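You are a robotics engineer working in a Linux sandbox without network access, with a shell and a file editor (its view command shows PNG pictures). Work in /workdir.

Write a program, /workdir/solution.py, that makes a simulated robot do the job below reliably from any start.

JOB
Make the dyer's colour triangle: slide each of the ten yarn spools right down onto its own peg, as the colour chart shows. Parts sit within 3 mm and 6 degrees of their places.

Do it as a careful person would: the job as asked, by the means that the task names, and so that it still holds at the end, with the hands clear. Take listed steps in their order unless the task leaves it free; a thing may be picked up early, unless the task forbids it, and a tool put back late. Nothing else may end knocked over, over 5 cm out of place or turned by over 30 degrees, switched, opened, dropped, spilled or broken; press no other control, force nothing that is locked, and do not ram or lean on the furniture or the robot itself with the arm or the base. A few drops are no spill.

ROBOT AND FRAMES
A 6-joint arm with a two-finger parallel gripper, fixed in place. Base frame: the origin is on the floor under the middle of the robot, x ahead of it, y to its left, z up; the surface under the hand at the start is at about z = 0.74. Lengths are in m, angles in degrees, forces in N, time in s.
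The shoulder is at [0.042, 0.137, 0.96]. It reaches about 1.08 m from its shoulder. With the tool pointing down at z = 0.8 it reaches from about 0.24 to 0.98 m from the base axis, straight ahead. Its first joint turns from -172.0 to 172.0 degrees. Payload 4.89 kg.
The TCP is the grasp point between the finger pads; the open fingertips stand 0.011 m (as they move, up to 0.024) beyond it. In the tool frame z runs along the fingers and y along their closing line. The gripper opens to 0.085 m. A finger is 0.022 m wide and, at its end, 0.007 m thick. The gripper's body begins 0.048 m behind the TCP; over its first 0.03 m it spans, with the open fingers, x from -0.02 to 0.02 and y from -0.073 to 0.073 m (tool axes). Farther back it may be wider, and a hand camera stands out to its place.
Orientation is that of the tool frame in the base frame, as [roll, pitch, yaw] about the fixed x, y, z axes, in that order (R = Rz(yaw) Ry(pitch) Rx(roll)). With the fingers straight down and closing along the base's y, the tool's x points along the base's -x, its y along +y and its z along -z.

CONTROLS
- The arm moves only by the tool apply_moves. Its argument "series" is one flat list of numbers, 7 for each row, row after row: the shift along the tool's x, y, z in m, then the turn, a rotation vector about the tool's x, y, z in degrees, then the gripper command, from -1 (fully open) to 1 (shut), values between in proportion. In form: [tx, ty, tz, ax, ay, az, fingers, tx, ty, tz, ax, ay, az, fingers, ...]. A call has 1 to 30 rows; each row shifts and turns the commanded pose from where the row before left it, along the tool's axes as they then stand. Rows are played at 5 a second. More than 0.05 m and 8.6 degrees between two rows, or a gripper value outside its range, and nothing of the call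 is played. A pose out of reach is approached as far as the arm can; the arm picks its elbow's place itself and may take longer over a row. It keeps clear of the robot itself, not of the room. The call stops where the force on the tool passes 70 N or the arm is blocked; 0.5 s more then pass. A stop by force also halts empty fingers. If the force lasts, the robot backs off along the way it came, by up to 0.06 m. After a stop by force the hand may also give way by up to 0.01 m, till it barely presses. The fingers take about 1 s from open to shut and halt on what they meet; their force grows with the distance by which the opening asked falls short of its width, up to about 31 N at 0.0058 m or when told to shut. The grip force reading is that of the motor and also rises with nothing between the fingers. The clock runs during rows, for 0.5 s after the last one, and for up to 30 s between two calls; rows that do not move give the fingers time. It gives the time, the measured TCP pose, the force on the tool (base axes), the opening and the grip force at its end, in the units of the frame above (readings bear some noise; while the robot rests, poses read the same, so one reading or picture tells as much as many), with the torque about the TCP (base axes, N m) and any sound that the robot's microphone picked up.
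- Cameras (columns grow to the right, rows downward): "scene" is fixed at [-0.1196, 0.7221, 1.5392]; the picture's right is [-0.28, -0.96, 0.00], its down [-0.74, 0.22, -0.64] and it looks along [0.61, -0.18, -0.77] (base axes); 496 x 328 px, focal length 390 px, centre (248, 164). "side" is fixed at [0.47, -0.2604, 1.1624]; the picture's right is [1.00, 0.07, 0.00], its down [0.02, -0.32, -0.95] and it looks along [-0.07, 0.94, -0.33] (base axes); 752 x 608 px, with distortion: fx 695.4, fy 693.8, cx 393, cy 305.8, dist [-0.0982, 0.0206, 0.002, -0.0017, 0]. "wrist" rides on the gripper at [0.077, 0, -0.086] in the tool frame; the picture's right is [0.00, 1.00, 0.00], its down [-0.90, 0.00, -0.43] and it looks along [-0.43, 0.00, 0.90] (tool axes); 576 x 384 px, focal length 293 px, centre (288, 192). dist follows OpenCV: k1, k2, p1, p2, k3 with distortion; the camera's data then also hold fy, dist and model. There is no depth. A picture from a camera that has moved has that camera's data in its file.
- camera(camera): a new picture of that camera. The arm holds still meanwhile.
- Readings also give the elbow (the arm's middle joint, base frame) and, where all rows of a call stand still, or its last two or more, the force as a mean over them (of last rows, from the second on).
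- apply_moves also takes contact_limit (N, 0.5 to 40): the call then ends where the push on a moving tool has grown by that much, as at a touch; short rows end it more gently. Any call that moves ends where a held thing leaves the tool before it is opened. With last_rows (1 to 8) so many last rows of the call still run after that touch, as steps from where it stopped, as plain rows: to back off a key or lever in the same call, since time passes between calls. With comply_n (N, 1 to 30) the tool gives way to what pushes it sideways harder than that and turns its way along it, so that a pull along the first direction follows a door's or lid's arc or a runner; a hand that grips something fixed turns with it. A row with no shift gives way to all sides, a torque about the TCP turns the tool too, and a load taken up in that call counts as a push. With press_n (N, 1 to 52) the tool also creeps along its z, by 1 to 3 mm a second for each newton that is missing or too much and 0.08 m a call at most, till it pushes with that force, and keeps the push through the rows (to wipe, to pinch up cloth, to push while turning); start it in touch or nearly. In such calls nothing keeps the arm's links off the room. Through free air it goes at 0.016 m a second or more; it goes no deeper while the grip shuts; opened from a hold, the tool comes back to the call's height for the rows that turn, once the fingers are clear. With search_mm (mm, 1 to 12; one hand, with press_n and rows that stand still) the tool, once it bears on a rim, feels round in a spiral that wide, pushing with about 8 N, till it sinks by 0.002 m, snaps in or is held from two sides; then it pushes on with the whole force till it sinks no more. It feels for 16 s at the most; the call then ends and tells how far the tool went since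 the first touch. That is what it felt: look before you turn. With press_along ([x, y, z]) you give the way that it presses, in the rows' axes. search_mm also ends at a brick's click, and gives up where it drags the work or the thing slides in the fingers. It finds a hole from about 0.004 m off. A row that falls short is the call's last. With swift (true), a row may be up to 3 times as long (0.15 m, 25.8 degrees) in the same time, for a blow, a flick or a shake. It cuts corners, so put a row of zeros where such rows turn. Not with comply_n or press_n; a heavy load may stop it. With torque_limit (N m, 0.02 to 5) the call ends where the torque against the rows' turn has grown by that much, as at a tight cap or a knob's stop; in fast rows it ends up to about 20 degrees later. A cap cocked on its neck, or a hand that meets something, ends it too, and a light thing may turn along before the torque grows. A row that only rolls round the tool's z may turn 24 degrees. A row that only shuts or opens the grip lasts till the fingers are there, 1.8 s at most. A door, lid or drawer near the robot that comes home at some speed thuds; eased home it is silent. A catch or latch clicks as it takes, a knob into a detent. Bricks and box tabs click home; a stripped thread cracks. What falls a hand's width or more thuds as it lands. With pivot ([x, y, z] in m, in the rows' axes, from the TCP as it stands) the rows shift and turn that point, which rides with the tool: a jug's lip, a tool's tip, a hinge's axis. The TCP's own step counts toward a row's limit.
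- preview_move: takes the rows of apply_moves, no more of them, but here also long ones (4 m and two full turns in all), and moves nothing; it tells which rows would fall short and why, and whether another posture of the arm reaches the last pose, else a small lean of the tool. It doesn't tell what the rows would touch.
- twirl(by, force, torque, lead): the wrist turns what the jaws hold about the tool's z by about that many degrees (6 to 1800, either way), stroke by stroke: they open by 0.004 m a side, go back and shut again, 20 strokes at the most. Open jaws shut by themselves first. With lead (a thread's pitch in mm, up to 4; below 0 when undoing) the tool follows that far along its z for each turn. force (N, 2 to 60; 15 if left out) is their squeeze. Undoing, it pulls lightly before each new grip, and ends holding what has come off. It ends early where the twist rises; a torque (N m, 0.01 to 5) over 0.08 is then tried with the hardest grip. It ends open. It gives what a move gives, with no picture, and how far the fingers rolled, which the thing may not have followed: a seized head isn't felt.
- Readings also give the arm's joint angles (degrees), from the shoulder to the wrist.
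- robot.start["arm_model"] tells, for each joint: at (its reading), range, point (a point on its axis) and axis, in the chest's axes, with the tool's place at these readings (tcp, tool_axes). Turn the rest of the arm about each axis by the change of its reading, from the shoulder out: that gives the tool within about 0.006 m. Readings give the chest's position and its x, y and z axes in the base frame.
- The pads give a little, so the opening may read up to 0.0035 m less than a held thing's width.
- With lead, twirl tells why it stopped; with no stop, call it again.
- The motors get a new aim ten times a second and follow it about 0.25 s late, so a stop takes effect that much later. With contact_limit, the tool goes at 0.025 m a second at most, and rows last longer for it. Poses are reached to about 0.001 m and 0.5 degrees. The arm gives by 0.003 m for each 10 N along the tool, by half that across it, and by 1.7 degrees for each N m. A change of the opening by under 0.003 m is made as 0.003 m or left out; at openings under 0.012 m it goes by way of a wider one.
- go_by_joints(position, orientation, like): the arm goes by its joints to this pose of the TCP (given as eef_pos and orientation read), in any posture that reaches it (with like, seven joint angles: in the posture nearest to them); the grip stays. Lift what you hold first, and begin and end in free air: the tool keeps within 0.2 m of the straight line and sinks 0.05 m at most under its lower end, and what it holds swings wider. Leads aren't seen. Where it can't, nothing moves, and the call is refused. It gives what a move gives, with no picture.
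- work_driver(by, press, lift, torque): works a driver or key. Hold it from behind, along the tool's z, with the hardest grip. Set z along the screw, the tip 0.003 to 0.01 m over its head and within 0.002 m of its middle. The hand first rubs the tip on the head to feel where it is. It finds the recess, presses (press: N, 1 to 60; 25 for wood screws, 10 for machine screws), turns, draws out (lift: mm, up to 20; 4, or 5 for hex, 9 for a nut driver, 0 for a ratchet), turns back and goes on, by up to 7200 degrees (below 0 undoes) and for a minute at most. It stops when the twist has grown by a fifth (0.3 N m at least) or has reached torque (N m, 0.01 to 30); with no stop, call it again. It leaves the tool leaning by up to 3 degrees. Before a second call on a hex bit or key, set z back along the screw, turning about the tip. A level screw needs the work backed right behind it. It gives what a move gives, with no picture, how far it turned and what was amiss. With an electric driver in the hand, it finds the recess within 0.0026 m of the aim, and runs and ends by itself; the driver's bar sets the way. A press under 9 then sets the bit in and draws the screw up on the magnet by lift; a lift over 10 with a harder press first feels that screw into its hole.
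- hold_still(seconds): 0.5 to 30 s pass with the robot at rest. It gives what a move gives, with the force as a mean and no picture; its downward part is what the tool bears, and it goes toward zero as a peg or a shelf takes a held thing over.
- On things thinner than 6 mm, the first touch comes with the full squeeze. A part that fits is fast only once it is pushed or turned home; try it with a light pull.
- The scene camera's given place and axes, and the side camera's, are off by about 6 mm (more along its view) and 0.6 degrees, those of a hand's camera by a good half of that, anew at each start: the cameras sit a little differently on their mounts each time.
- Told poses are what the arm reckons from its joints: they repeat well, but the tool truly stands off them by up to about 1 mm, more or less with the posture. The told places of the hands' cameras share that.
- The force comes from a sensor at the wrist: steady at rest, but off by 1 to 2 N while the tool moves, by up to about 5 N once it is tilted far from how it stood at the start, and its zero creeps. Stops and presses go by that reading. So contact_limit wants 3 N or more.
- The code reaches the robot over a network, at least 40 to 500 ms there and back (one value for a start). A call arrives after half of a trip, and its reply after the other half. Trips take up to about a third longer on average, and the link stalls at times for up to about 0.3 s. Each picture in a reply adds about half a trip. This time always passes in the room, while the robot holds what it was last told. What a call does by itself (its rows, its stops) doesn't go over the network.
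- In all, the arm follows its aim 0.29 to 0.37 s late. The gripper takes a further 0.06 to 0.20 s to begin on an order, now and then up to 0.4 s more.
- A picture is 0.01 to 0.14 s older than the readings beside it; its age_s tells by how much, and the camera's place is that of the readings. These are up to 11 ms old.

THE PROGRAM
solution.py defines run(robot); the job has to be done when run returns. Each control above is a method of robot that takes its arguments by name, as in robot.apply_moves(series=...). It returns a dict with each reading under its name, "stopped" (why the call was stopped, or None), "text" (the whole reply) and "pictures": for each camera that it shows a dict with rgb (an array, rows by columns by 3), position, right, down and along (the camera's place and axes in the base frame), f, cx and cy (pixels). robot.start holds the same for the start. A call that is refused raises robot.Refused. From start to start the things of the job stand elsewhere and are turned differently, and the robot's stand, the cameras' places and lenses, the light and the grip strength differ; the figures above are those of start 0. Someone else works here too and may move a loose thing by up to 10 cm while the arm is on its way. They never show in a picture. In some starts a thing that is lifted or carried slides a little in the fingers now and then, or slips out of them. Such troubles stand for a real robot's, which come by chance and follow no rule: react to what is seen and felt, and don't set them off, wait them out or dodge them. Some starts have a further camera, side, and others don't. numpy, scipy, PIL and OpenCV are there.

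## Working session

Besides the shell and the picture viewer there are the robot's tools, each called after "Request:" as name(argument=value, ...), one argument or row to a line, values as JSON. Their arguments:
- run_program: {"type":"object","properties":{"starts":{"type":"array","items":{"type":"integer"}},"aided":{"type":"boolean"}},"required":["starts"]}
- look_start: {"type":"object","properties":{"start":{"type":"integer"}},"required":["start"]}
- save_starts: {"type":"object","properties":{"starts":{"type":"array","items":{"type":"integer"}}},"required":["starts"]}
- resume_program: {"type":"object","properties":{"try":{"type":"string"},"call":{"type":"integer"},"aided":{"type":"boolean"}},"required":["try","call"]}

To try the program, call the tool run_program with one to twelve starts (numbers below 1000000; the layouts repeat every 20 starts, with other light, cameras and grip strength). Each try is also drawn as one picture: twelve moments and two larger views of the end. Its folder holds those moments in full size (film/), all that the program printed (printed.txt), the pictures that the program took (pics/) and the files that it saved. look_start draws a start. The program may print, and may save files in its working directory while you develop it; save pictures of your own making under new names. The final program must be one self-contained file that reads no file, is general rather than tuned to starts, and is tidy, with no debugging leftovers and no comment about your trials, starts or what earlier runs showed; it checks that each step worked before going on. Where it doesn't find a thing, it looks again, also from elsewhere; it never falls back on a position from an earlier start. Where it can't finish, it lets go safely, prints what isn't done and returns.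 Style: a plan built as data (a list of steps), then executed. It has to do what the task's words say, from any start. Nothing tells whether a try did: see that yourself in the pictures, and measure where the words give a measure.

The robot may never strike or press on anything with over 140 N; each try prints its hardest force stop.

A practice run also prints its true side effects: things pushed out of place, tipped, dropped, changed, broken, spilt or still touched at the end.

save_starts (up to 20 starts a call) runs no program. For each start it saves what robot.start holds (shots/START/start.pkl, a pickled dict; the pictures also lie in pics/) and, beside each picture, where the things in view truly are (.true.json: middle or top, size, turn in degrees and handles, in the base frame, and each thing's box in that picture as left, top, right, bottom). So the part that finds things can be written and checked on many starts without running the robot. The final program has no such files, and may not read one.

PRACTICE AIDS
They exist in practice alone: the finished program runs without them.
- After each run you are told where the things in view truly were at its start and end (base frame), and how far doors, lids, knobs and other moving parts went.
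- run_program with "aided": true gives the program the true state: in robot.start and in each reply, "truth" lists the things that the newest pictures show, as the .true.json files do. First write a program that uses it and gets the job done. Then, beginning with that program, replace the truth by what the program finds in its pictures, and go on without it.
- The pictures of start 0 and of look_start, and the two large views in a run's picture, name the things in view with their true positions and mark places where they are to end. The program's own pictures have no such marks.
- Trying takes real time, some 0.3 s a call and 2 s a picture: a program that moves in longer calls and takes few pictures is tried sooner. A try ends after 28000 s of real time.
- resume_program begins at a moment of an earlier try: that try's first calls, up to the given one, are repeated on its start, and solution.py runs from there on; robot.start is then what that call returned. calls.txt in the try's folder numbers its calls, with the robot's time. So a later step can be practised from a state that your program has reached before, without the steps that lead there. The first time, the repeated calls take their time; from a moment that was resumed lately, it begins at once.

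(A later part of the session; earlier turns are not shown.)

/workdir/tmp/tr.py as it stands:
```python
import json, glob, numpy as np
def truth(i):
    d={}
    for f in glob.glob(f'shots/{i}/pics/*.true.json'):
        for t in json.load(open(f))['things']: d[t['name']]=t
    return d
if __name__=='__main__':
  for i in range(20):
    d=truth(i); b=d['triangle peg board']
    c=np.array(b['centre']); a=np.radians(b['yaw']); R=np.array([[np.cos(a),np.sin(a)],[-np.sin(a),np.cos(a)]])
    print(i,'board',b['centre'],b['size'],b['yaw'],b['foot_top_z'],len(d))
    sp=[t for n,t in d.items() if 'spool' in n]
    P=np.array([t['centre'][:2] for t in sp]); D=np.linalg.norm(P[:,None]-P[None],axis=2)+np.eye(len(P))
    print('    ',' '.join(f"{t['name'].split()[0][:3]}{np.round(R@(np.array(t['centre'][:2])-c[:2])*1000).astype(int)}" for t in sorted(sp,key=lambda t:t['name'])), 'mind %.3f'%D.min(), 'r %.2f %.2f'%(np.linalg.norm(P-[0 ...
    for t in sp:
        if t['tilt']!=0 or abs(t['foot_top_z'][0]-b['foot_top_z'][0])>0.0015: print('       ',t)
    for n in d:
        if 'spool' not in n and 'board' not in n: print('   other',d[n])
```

```bash
cd /workdir; ls runs/003_start2 runs/003_start2/pics | head -70 | tr '\n' ' '; cut -c1-220 runs/003_start2/printed.txt | sed -n 2,62p; cat runs/003_start2/calls.txt | cut -c1-150 | head -8
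```

```text
runs/003_start2: calls.txt film film.png log.pkl pics printed.txt solution.py  runs/003_start2/pics: 000_scene.json 000_scene.png 000_side.json 000_side.png 000_wrist.json 000_wrist.png 002_wrist.json 002_wrist.png 004_wrist.json 004_wrist.png 007_wrist.json 007_wrist.png 009_wrist.json 009_wrist.png 010_side.json 010_side.png 013_wrist.json 013_wrist.png 015_wrist.json 015_wrist.png 018_wrist.json 018_wrist.png 020_wrist.json 020_wrist.png 022_wrist.json 022_wrist.png 025_wrist.json 025_wrist.png 026_side.json 026_side.png 028_wrist.json 028_wrist.png 030_wrist.json 030_wrist.png 031_side.json 031_side.png 034_wrist.json 034_wrist.png 035_side.json 035_side.png move 8 err [-0.36 -0.56  0.44] [ 0.16 -0.2   0.14] None 2.3 [] [-10.6, 26.9, 0.0, 49.2, 61.7, 93.0, -10.7] 2.16
shot ['stopped', 'text', 'taken', 'truth', 'pictures'] 1.33 None None
clock: 2.3
eef_pos: [0.6815, 0.0071, 1.1734]
orientation: [-179.8, -14.8, -179.5]
force: [-0.1, -0.7, -0.8]
wrist_torque: [0.12, 0.07, -0.04]
grip_width: 0.0853
grip_force: 0.0
joint angles: [-10.6, 26.9, 0.0, 49.2, 61.7, 93.0, -10.7]
elbow: [0.2511, -0.029, 1.339]
joints allow a turn about the tool's z of: [180.0, -160.0]
chest position: [0.0003, -0.0002, 0.9599]
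chest axes: [[1.0, -0.0001, -0.0001], [0.0001, 1.0, 0.0], [0.0001, 0.0, 1.0]]
move 6 err [-0.17  1.26 -0.1 ] [-0.3  -0.    0.14] None 4.7 [] [-13.0, 12.1, 0.0, 100.8, 112.9, 89.7, -13.5] 2.04
shot ['stopped', 'text', 'taken', 'truth', 'pictures'] 1.06 None None
move 12 err [-0.36 -0.17  0.1 ] [ 0.    0.2  -0.46] None 8.2 [] [-12.7, 11.7, 0.0, 101.4, 113.1, 90.1, -103.7] 2.85
shot ['stopped', 'text', 'taken', 'truth', 'pictures'] 1.39 None None
move 12 err [ 0.37 -0.06 -0.85] [0.2  0.1  0.04] None 11.7 [] [-12.4, 19.8, 0.0, 103.5, 123.2, 90.2, -13.0] 3.37
shot ['stopped', 'text', 'taken', 'truth', 'pictures'] 1.17 None None
shot ['stopped', 'text', 'taken', 'truth', 'pictures'] 2.0 None None
move 12 err [-0.64 -0.13  0.3 ] [-0.2   0.3   0.24] None 15.5 [] [-13.5, 11.5, 0.0, 101.5, 113.2, 89.7, 76.0] 2.64
shot ['stopped', 'text', 'taken', 'truth', 'pictures'] 1.5 None None
move 9 err [ 0.66  0.55 -0.98] [-0.   -0.1  -0.16] None 18.4 [] [-12.7, 10.9, 0.0, 97.8, 108.7, 90.1, 146.5] 2.46
shot ['stopped', 'text', 'taken', 'truth', 'pictures'] 1.25 None None
move 13 err [-0.29 -0.14  0.73] [ 0.2   0.3  -0.06] None 22.2 [] [-15.1, 20.1, 0.0, 106.1, 125.9, 90.0, 44.2] 3.29
shot ['stopped', 'text', 'taken', 'truth', 'pictures'] 1.32 None None
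move 8 err [ 0.47  0.64 -0.55] [ 0.   -0.3   0.04] None 25.1 [] [9.7, 13.1, 0.0, 113.5, 126.9, 90.1, 9.1] 2.07
shot ['stopped', 'text', 'taken', 'truth', 'pictures'] 1.07 None None
move 2 err [ 0.5 -0.6  0.1] [ 0.2  -0.1   0.14] None 26.6 [] [10.0, 16.3, 0.0, 120.1, 136.5, 90.2, 9.5] 1.07
shot ['stopped', 'text', 'taken', 'truth', 'pictures'] 1.04 None None
move 3 err [-0.5  0.4 -0.4] [-0.2   0.2   0.14] None 28.5 [] [10.0, 23.4, 0.0, 122.2, 145.5, 89.8, 9.5] 1.79
shot ['stopped', 'text', 'taken', 'truth', 'pictures'] 1.73 None None
shot ['stopped', 'text', 'taken', 'truth', 'pictures'] 2.26 None None
move 1 err [ 0.2 -0.1  0.1] [0.2  0.   0.14] None 30.8 [] [10.1, 23.4, 0.0, 122.3, 145.7, 90.2, 9.6] 3.19
clock: 30.8
eef_pos: [0.5192, 0.2169, 0.7841]
orientation: [-179.8, 0.0, -179.5]
force: [0.9, -0.3, 0.3]
wrist_torque: [0.03, 0.13, -0.01]
grip_width: 0.034
grip_force: 32.1
joint angles: [10.1, 23.4, 0.0, 122.3, 145.7, 90.2, 9.6]
elbow: [0.225, 0.0359, 1.3501]
joints allow a turn about the tool's z of: [160.0, -180.0]
chest position: [0.0002, -0.0002, 0.9599]
chest axes: [[1.0, 0.0, 0.0], [0.0, 1.0, 0.0], [0.0, 0.0, 1.0]]
shot ['stopped', 'text', 'taken', 'truth', 'pictures'] 1.53 None None
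move 4 err [-0.3 -0.5 -0.1] [-0.2   0.1  -0.36] None 32.7 [] [9.9, 15.2, 0.0, 119.6, 134.7, 89.8, 8.9] 3.68
clock: 32.7
eef_pos: [0.5187, 0.2165, 0.8519]
orientation: [179.8, -0.1, -179.0]
force: [0.5, 0.1, -0.2]
wrist_torque: [-0.03, 0.07, -0.01]
grip_width: 0.034
grip_force: 31.9
joint angles: [9.9, 15.2, 0.0, 119.6, 134.7, 89.8, 8.9]
elbow: [0.1682, 0.026, 1.37]
joints allow a turn about the tool's z of: [160.0, -180.0]
chest position: [0.0002, -0.0002, 0.9599]
chest axes: [[1.0, 0.0, 0.0], [0.0, 1.0, 0.0], [0.0, 0.0, 1.0]]
1 2.3 s apply_moves
2 2.6 s camera
3 4.7 s apply_moves
4 4.9 s camera
5 8.2 s apply_moves
6 8.4 s camera
7 11.7 s apply_moves
8 11.9 s camera
```

```bash
cd /workdir; cat > tmp/mg.py <<'E'
import sys,cv2,numpy as np
def montage(files,out,cols=3,w=576,h=384):
    ims=[]
    for f in files:
        im=cv2.imread(f) if isinstance(f,str) else f
        im=cv2.resize(im,(w,h),interpolation=cv2.INTER_AREA)
        if isinstance(f,str): cv2.putText(im,f.split('/')[-1][:-4],(5,16),0,0.5,(0,255,0),1)
        ims.append(im)
    while len(ims)%cols: ims.append(np.zeros_like(ims[0]))
    cv2.imwrite(out,np.vstack([np.hstack(ims[i:i+cols]) for i in range(0,len(ims),cols)]))
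if __name__=='__main__': montage(sys.argv[3:],sys.argv[1],int(sys.argv[2]))
E
p=runs/003_start2/pics; python3 tmp/mg.py tmp/a.png 3 $p/0{02,04,07,09,15,18,20,22,25,28,30,34}_wrist.png
python3 - <<'E'
import cv2,numpy as np
p='/workdir/runs/003_start2/pics/'
cv2.imwrite('/workdir/tmp/b.png',np.hstack([cv2.imread(p+'026_side.png'),cv2.imread(p+'035_side.png')]))
E
```

```text
(no output)
```

View /workdir/tmp/a.png

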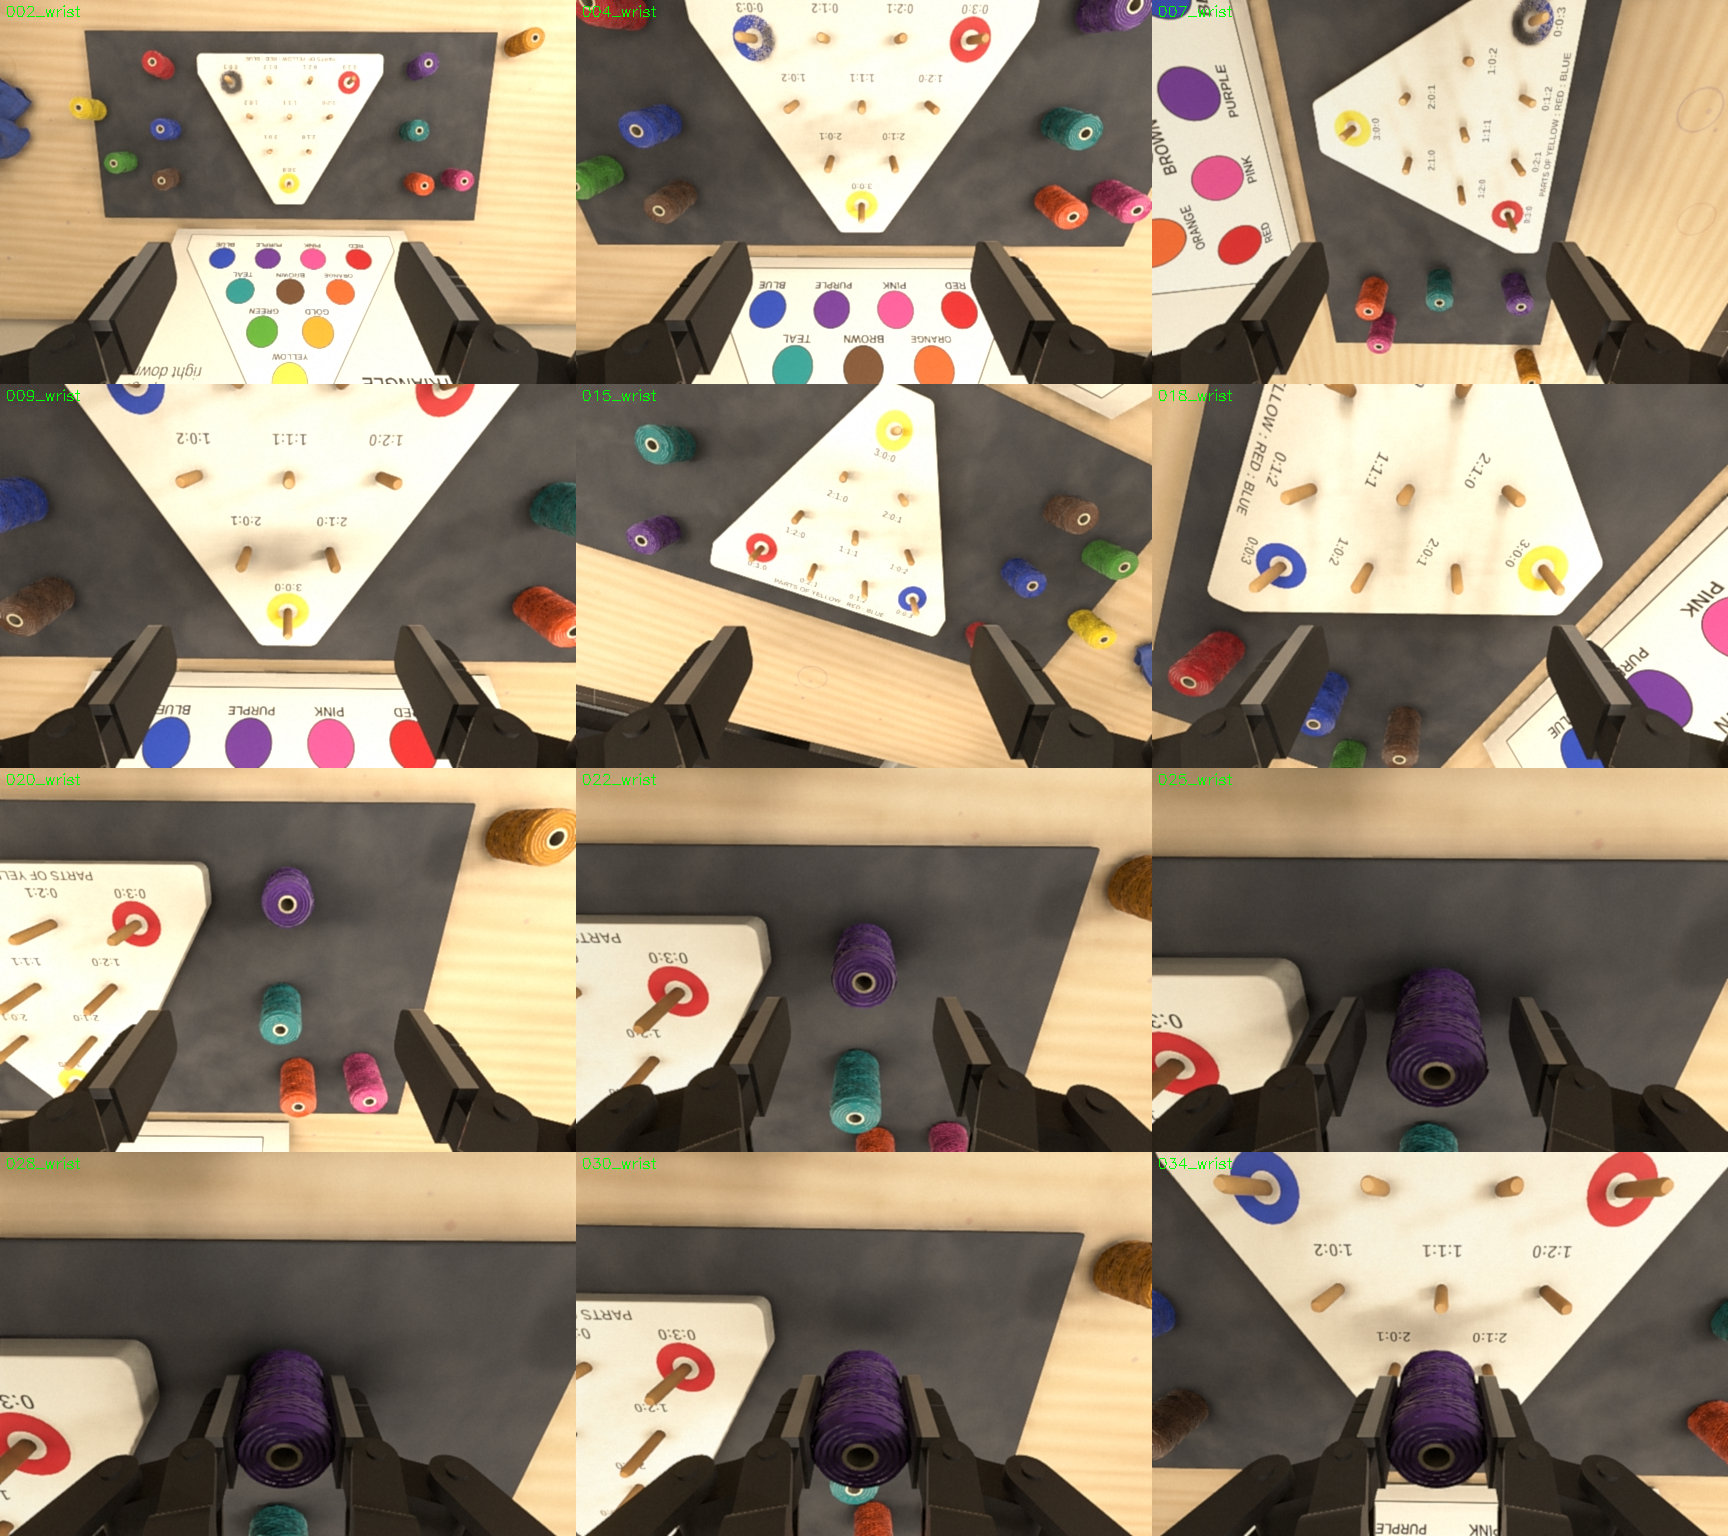

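View /workdir/tmp/b.png

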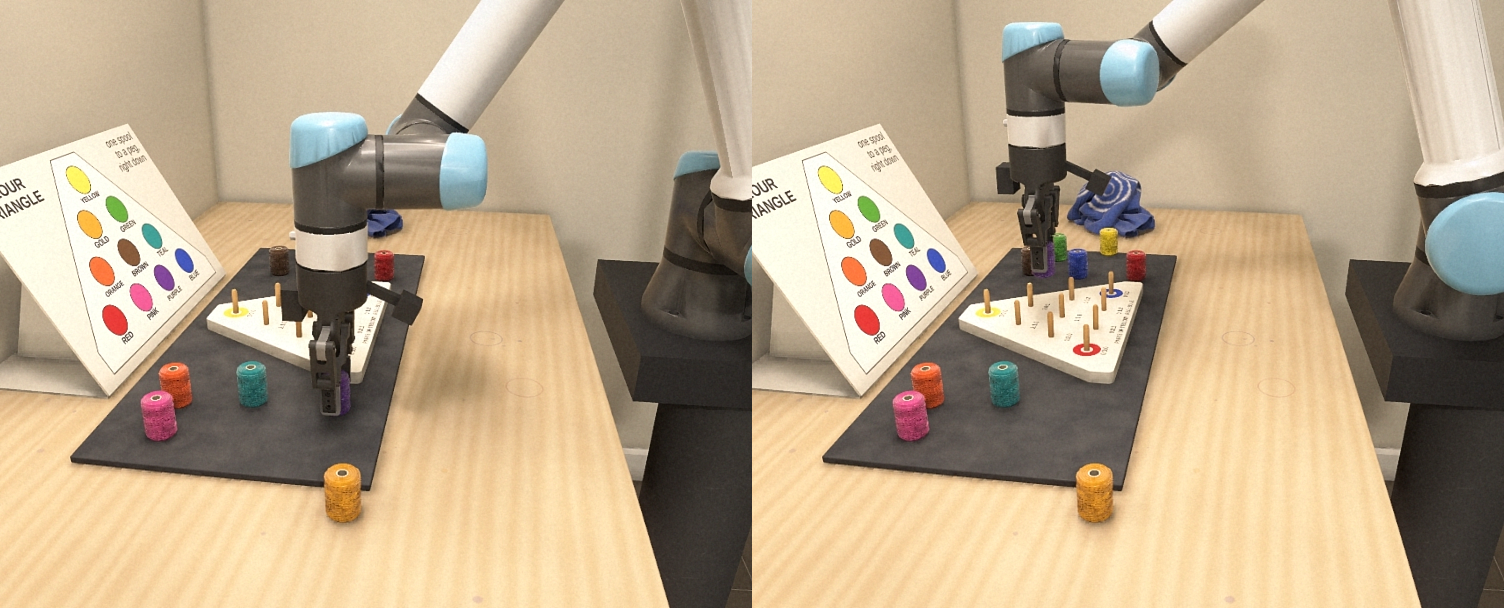

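```bash
cd /workdir; python3 - <<'E'
import cv2,numpy as np,pickle
from scipy.spatial.transform import Rotation as Rot
L=pickle.load(open('runs/003_start2/log.pkl','rb'))
print(L[0]['taken'], L[0]['text'], {k:v for k,v in L[0]['pictures']['wrist'].items() if k!='rgb'})
W=[l['pictures']['wrist'] for l in L if 'wrist' in l['pictures']]
def ortho(p,z,c,half,res):
    g=np.arange(-half,half,res); X,Y=np.meshgrid(g,g)
    P=np.stack([c[0]-Y,c[1]-X,np.full_like(X,z)],-1)-p['position']
    d=P@p['along']; u=p['cx']+p['f']*(P@p['right'])/d-.5; v=p['cy']+p['f']*(P@p['down'])/d-.5
    return cv2.remap(p['rgb'][...,::-1].copy(),u.astype('f4'),v.astype('f4'),cv2.INTER_CUBIC)
a=ortho(W[5],0.765,(0.623,0.007),0.175,0.0005)
b=ortho(W[0],0.765,(0.623,0.007),0.175,0.0005)
c=cv2.resize(W[-1]['rgb'][180:355,200:375,::-1],(700,700),interpolation=cv2.INTER_CUBIC)
d=cv2.resize(W[-1]['rgb'][0:175,400:575,::-1],(700,700),interpolation=cv2.INTER_CUBIC)
cv2.imwrite('tmp/a.png',np.vstack([np.hstack([a,b]),np.hstack([c,d])]))
E
```

```text
 taken {'position': array([0.629 , 0.0078, 1.2754]), 'right': array([-0.0095,  1.    , -0.0018]), 'down': array([0.9827, 0.0096, 0.1849]), 'along': array([ 1.849e-01, -1.000e-04, -9.827e-01]), 'f': 292.9, 'cx': 288.0, 'cy': 192.0, 'age_s': 0.027}
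```

View /workdir/tmp/a.png

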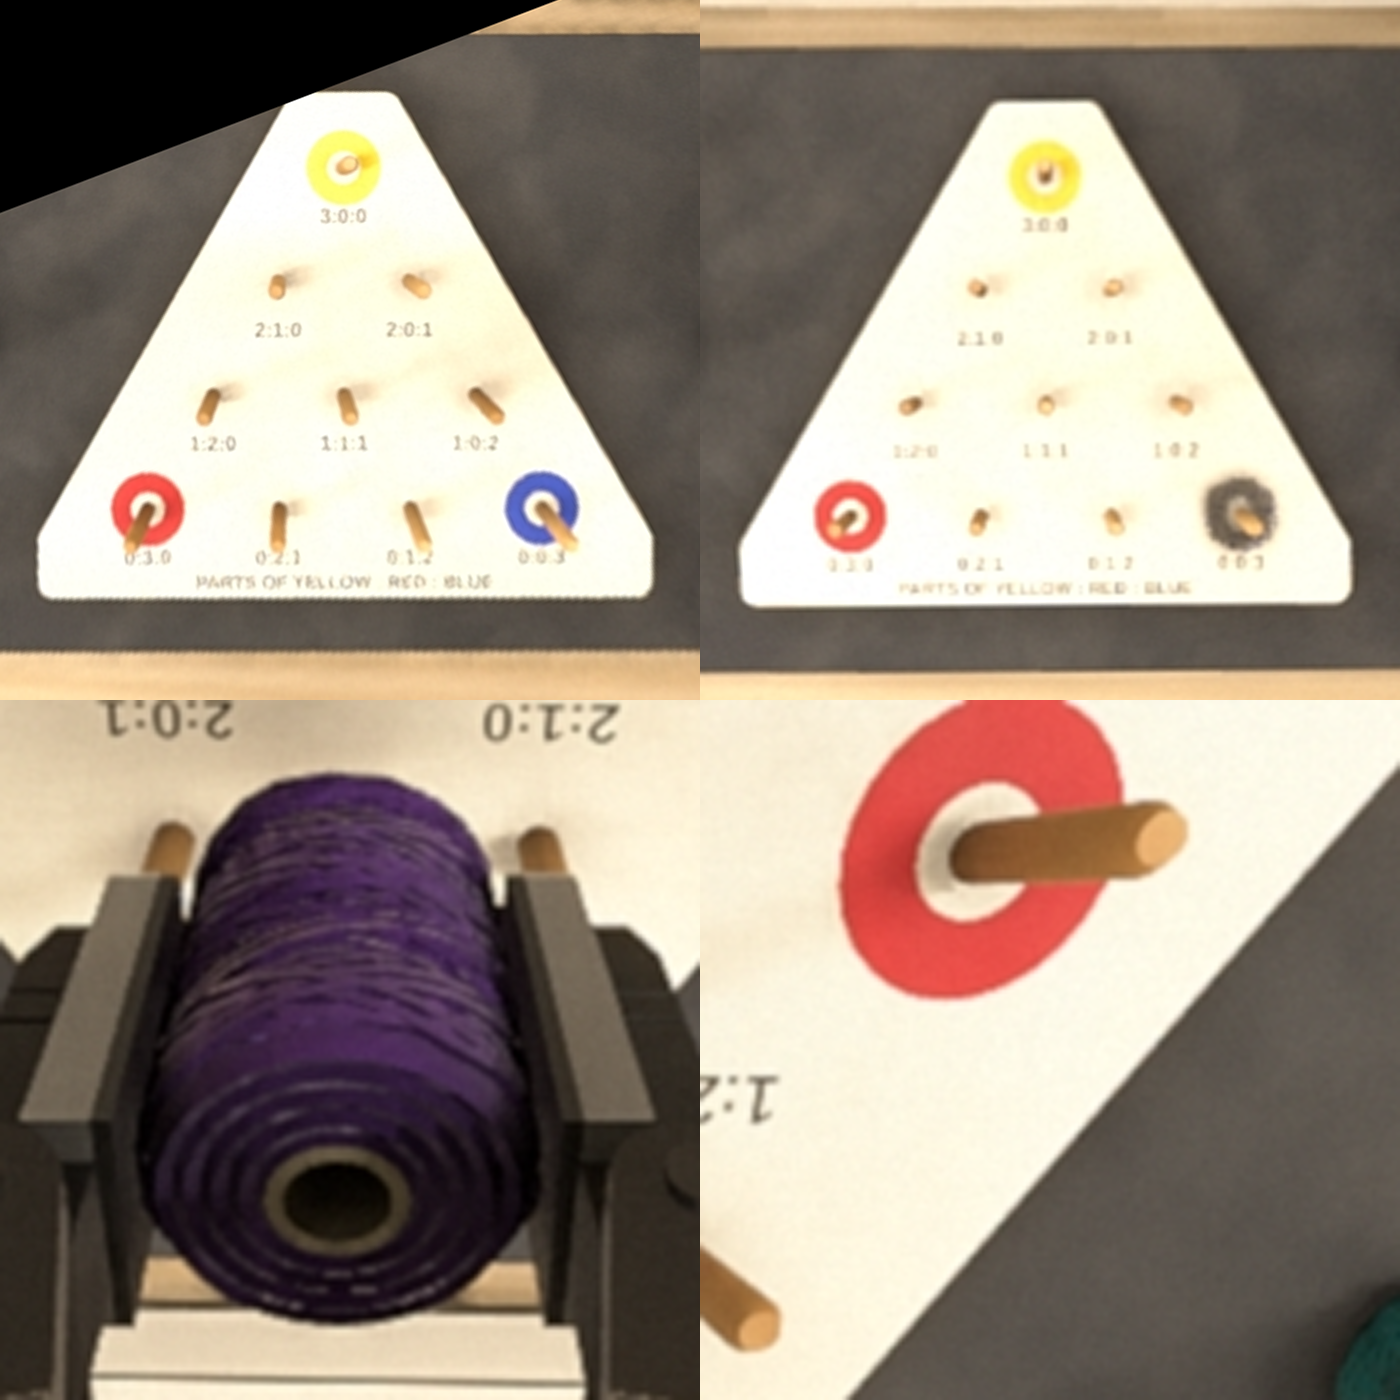

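Request:
save_starts(
  starts=[22,23,24,26,27,28,30,33,35,36,42,43,44,46,47,48,50,53,55,59],
)

```text
shots/22: start.pkl, pics/000_scene.true.json, pics/000_wrist.true.json, pics/000_side.true.json
shots/23: start.pkl, pics/000_scene.true.json, pics/000_wrist.true.json, pics/000_side.true.json
shots/24: start.pkl, pics/000_scene.true.json, pics/000_wrist.true.json, pics/000_side.true.json
shots/26: start.pkl, pics/000_scene.true.json, pics/000_wrist.true.json, pics/000_side.true.json
shots/27: start.pkl, pics/000_scene.true.json, pics/000_wrist.true.json, pics/000_side.true.json
shots/28: start.pkl, pics/000_scene.true.json, pics/000_wrist.true.json, pics/000_side.true.json
shots/30: start.pkl, pics/000_scene.true.json, pics/000_wrist.true.json, pics/000_side.true.json
shots/33: start.pkl, pics/000_scene.true.json, pics/000_wrist.true.json, pics/000_side.true.json
shots/35: start.pkl, pics/000_scene.true.json, pics/000_wrist.true.json, pics/000_side.true.json
shots/36: start.pkl, pics/000_scene.true.json, pics/000_wrist.true.json, pics/000_side.true.json
shots/42: start.pkl, pics/000_scene.true.json, pics/000_wrist.true.json, pics/000_side.true.json
shots/43: start.pkl, pics/000_scene.true.json, pics/000_wrist.true.json, pics/000_side.true.json
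shots/44: start.pkl, pics/000_scene.true.json, pics/000_wrist.true.json, pics/000_side.true.json
shots/46: start.pkl, pics/000_scene.true.json, pics/000_wrist.true.json, pics/000_side.true.json
shots/47: start.pkl, pics/000_scene.true.json, pics/000_wrist.true.json, pics/000_side.true.json
shots/48: start.pkl, pics/000_scene.true.json, pics/000_wrist.true.json, pics/000_side.true.json
shots/50: start.pkl, pics/000_scene.true.json, pics/000_wrist.true.json, pics/000_side.true.json
shots/53: start.pkl, pics/000_scene.true.json, pics/000_wrist.true.json, pics/000_side.true.json
shots/55: start.pkl, pics/000_scene.true.json, pics/000_wrist.true.json, pics/000_side.true.json
shots/59: start.pkl, pics/000_scene.true.json, pics/000_wrist.true.json, pics/000_side.true.json
```

Request:
save_starts(
  starts=[60,61,62,63,64,65,66,67,68,69,70,71,72,73,74,75,76,77,78,79],
)

```text
shots/60: start.pkl, pics/000_scene.true.json, pics/000_wrist.true.json, pics/000_side.true.json
shots/61: start.pkl, pics/000_scene.true.json, pics/000_wrist.true.json, pics/000_side.true.json
shots/62: start.pkl, pics/000_scene.true.json, pics/000_wrist.true.json, pics/000_side.true.json
shots/63: start.pkl, pics/000_scene.true.json, pics/000_wrist.true.json, pics/000_side.true.json
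shots/64: start.pkl, pics/000_scene.true.json, pics/000_wrist.true.json, pics/000_side.true.json
shots/65: start.pkl, pics/000_scene.true.json, pics/000_wrist.true.json, pics/000_side.true.json
shots/66: start.pkl, pics/000_scene.true.json, pics/000_wrist.true.json, pics/000_side.true.json
shots/67: start.pkl, pics/000_scene.true.json, pics/000_wrist.true.json, pics/000_side.true.json
shots/68: start.pkl, pics/000_scene.true.json, pics/000_wrist.true.json, pics/000_side.true.json
shots/69: start.pkl, pics/000_scene.true.json, pics/000_wrist.true.json, pics/000_side.true.json
shots/70: start.pkl, pics/000_scene.true.json, pics/000_wrist.true.json, pics/000_side.true.json
shots/71: start.pkl, pics/000_scene.true.json, pics/000_wrist.true.json, pics/000_side.true.json
shots/72: start.pkl, pics/000_scene.true.json, pics/000_wrist.true.json, pics/000_side.true.json
shots/73: start.pkl, pics/000_scene.true.json, pics/000_wrist.true.json, pics/000_side.true.json
shots/74: start.pkl, pics/000_scene.true.json, pics/000_wrist.true.json, pics/000_side.true.json
shots/75: start.pkl, pics/000_scene.true.json, pics/000_wrist.true.json, pics/000_side.true.json
shots/76: start.pkl, pics/000_scene.true.json, pics/000_wrist.true.json, pics/000_side.true.json
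shots/77: start.pkl, pics/000_scene.true.json, pics/000_wrist.true.json, pics/000_side.true.json
shots/78: start.pkl, pics/000_scene.true.json, pics/000_wrist.true.json, pics/000_side.true.json
shots/79: start.pkl, pics/000_scene.true.json, pics/000_wrist.true.json, pics/000_side.true.json
```

```bash
cd /workdir; grep -h -o '{"name": "black work board"[^}]*}' shots/*/pics/*.true.json | head -3; grep -h -o '"name": "[^"]*"' shots/*/pics/*.true.json | sort | uniq -c | grep -v spool
python3 - <<'E'
import sys,os; sys.path.insert(0,'tmp')
from mg import montage
import glob,json,cv2,numpy as np
from tr import truth
ids=sorted(int(x) for x in os.listdir('shots'))
for a,b in [(2,22),(3,23),(3,63),(4,64),(13,73)]:
    A,B=truth(a),truth(b); print(a,b,max(np.abs(np.array(A[n]['centre'])-B[n]['centre']).max() for n in A if n in B))
ims=[]
for i in ids[20:]:
    im=cv2.imread(f'shots/{i}/pics/000_wrist.png'); cv2.putText(im,str(i),(5,40),0,1.3,(0,255,0),3); ims.append(im)
montage(ims,'tmp/a.png',7,240,160)
E
```

```text
{"name": "black work board", "centre": [0.62, 0.015, 0.744], "size": [0.68, 0.32, 0.009], "yaw": -90.0, "tilt": 0, "foot_top_z": [0.74, 0.749], "box": [113, 82, 339, 274]}
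{"name": "black work board", "centre": [0.62, 0.015, 0.744], "size": [0.68, 0.32, 0.009], "yaw": -90.0, "tilt": 0, "foot_top_z": [0.74, 0.749], "box": [266, 284, 714, 538]}
{"name": "black work board", "centre": [0.62, 0.015, 0.744], "size": [0.68, 0.32, 0.009], "yaw": -90.0, "tilt": 0, "foot_top_z": [0.74, 0.749], "box": [55, 79, 576, 307]}
    111 "name": "black work board"
     21 "name": "blue tie-dyed t-shirt"
     42 "name": "standing colour chart"
    180 "name": "triangle peg board"
2 22 0.0
3 23 0.0
3 63 0.0010000000000000009
4 64 0.0
13 73 0.0
```

View /workdir/tmp/a.png

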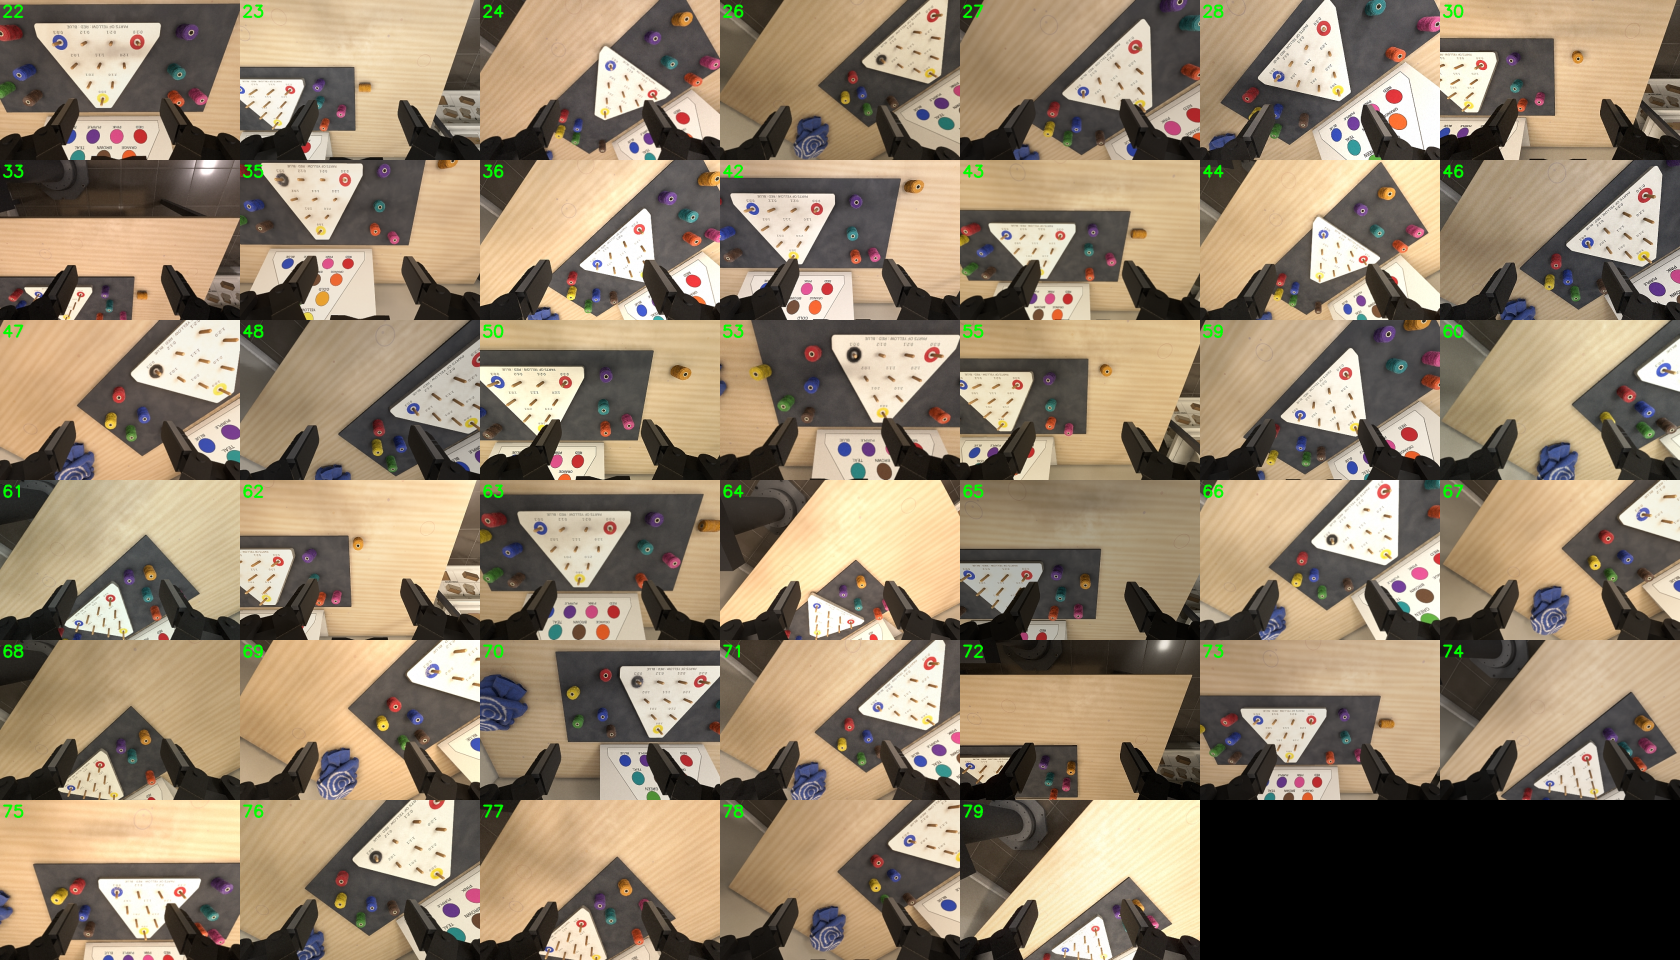

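```bash
cd /workdir; cat > tmp/col.py <<'E'
import sys,os; sys.path.insert(0,'tmp')
import pickle,cv2,numpy as np
from tr import truth
ids=sorted(int(x) for x in os.listdir('shots'))
def proj(p,P):
    P=np.asarray(P)-p['position']; d=P@p['along']
    return np.stack([p['cx']-.5+p['f']*(P@p['right'])/d,p['cy']-.5+p['f']*(P@p['down'])/d],-1)
fm=np.median([pickle.load(open(f'shots/{i}/start.pkl','rb'))['pictures']['wrist']['rgb'].max(2) for i in ids],0)<62
fm=cv2.dilate(fm.astype('u1'),np.ones((13,13)))>0; fm[:225]=0
S={};mats=[]
for i in ids:
    p=pickle.load(open(f'shots/{i}/start.pkl','rb'))['pictures']['wrist']; T=truth(i); im=cv2.GaussianBlur(p['rgb'].astype('f4'),(0,0),1)
    m=T.get('black work board')
    if m is None: continue
    a=np.radians(m['yaw']); R=np.array([[np.cos(a),-np.sin(a)],[np.sin(a),np.cos(a)]])
    g=np.stack(np.meshgrid(np.linspace(-.32,.32,60),np.linspace(-.14,.14,30)),-1).reshape(-1,2)@R.T+m['centre'][:2]
    uv=np.round(proj(p,np.c_[g,np.full(len(g),.749)])).astype(int); ok=(uv[:,0]>=0)&(uv[:,0]<576)&(uv[:,1]>=0)&(uv[:,1]<384); uv=uv[ok]; uv=uv[~fm[uv[:,1],uv[:,0]]]
    if len(uv)<200: continue
    c=im[uv[:,1],uv[:,0]]; w=c[c.min(1)>1.6*np.median(c.min(1))]; c=c[(c.max(1)<1.5*np.median(c.max(1)))&(c.min(1)>.7*c.max(1))]
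    mat=np.median(c,0); mats.append(mat); 
    wb=im/mat
    def add(n,px):
        S.setdefault(n,[]).append(px)
    if len(w)>30: add('board',w/mat)
    g=np.stack(np.meshgrid(np.linspace(-.4,.4,60),np.linspace(-.25,-.18,5)),-1).reshape(-1,2)@R.T+m['centre'][:2]
    uv=np.round(proj(p,np.c_[g,np.full(len(g),.74)])).astype(int); ok=(uv[:,0]>=0)&(uv[:,0]<576)&(uv[:,1]>=0)&(uv[:,1]<225); uv=uv[ok]
    if len(uv)>30: add('table',wb[uv[:,1],uv[:,0]])
    for n,t in T.items():
        if 'spool' not in n or t['tilt']: continue
        an=np.linspace(0,6.28,24); C=np.array(t['centre'])
        pts=np.vstack([C+np.c_[.010*np.cos(an),.010*np.sin(an),np.full(24,z)] for z in(-.018,.02)])
        uv=proj(p,pts)
        if uv.min()<5 or uv[:,0].max()>570 or uv[:,1].max()>378: continue
        M=np.zeros((384,576),'u1'); cv2.fillConvexPoly(M,cv2.convexHull(np.round(uv).astype('i4')),1)
        if (M.astype(bool)&fm).any(): continue
        cv2.fillConvexPoly(M,np.round(proj(p,C+np.c_[.011*np.cos(an),.011*np.sin(an),np.full(24,.023)])).astype('i4'),0)
        if M.sum()>25: add(n.split()[0],wb[M>0])
mats=np.array(mats); print('mat',np.percentile(mats[:,1],[0,50,100]),np.percentile(mats[:,0]/mats[:,1],[0,50,100]),np.percentile(mats[:,2]/mats[:,1],[0,50,100]))
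for n,L in S.items():
    H=[cv2.cvtColor(x[None].astype('f4'),cv2.COLOR_RGB2HSV)[0] for x in L]
    for h in H: h[:,0]=(h[:,0]+60)%360-60
    med=np.array([np.median(h,0) for h in H]); al=np.vstack(H)
    print(f'{n:7s}',len(L),'medH',np.percentile(med[:,0],[0,50,100]).round(0),'pxH',np.percentile(al[:,0],[3,97]).round(0),'medS',np.percentile(med[:,1],[0,50,100]).round(2),'pxS',np.percentile(al[:,1],[3,97]).round(2),'medV',np.percentile(med[:,2],[0,50,100]).round(2),'pxV',np.percentile(al[:,2],[3,97]).round(2))
E
python3 tmp/col.py
```

```text
mat [53.97886276 72.27494812 92.55987549] [0.98453331 1.05717516 1.11889935] [0.91411203 0.95153064 1.05008733]
board   37 medH [ 45.  77. 207.] pxH [ 39. 208.] medS [0.03 0.07 0.14] pxS [0.03 0.22] medV [2.82 3.27 3.72] pxV [2.34 3.73]
table   33 medH [36. 38. 57.] pxH [36. 67.] medS [0.18 0.27 0.3 ] pxS [0.16 0.33] medV [2.43 2.76 3.19] pxV [2.35 3.27]
gold    9 medH [34. 34. 36.] pxH [32. 37.] medS [0.74 0.76 0.79] pxS [0.66 0.84] medV [1.27 1.58 2.12] pxV [1.02 2.76]
orange  19 medH [14. 15. 15.] pxH [13. 16.] medS [0.73 0.78 0.81] pxS [0.67 0.84] medV [1.48 1.94 2.64] pxV [1.29 2.9 ]
teal    21 medH [178. 180. 183.] pxH [175. 183.] medS [0.45 0.55 0.6 ] pxS [0.38 0.64] medV [0.83 1.07 1.65] pxV [0.68 1.87]
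purple  19 medH [269. 270. 275.] pxH [267. 278.] medS [0.4  0.48 0.5 ] pxS [0.4  0.54] medV [0.86 1.29 1.77] pxV [0.65 1.86]
brown   28 medH [24. 25. 26.] pxH [23. 29.] medS [0.36 0.4  0.43] pxS [0.28 0.48] medV [0.58 0.86 1.01] pxV [0.51 1.46]
pink    12 medH [-26. -25. -24.] pxH [-27. -22.] medS [0.57 0.61 0.62] pxS [0.53 0.65] medV [1.47 1.62 2.21] pxV [1.25 2.69]
blue    29 medH [230. 231. 231.] pxH [229. 233.] medS [0.61 0.63 0.67] pxS [0.46 0.7 ] medV [0.9  1.6  1.97] pxV [0.8  2.27]
yellow  23 medH [49. 50. 52.] pxH [48. 52.] medS [0.74 0.77 0.8 ] pxS [0.62 0.83] medV [1.61 2.05 2.46] pxV [1.16 2.88]
green   23 medH [103. 105. 107.] pxH [101. 107.] medS [0.53 0.56 0.59] pxS [0.39 0.62] medV [0.97 1.26 1.53] pxV [0.79 1.95]
red     23 medH [-1. -1.  1.] pxH [-2.  2.] medS [0.62 0.67 0.7 ] pxS [0.57 0.73] medV [1.07 1.83 2.34] pxV [0.9  2.36]
```

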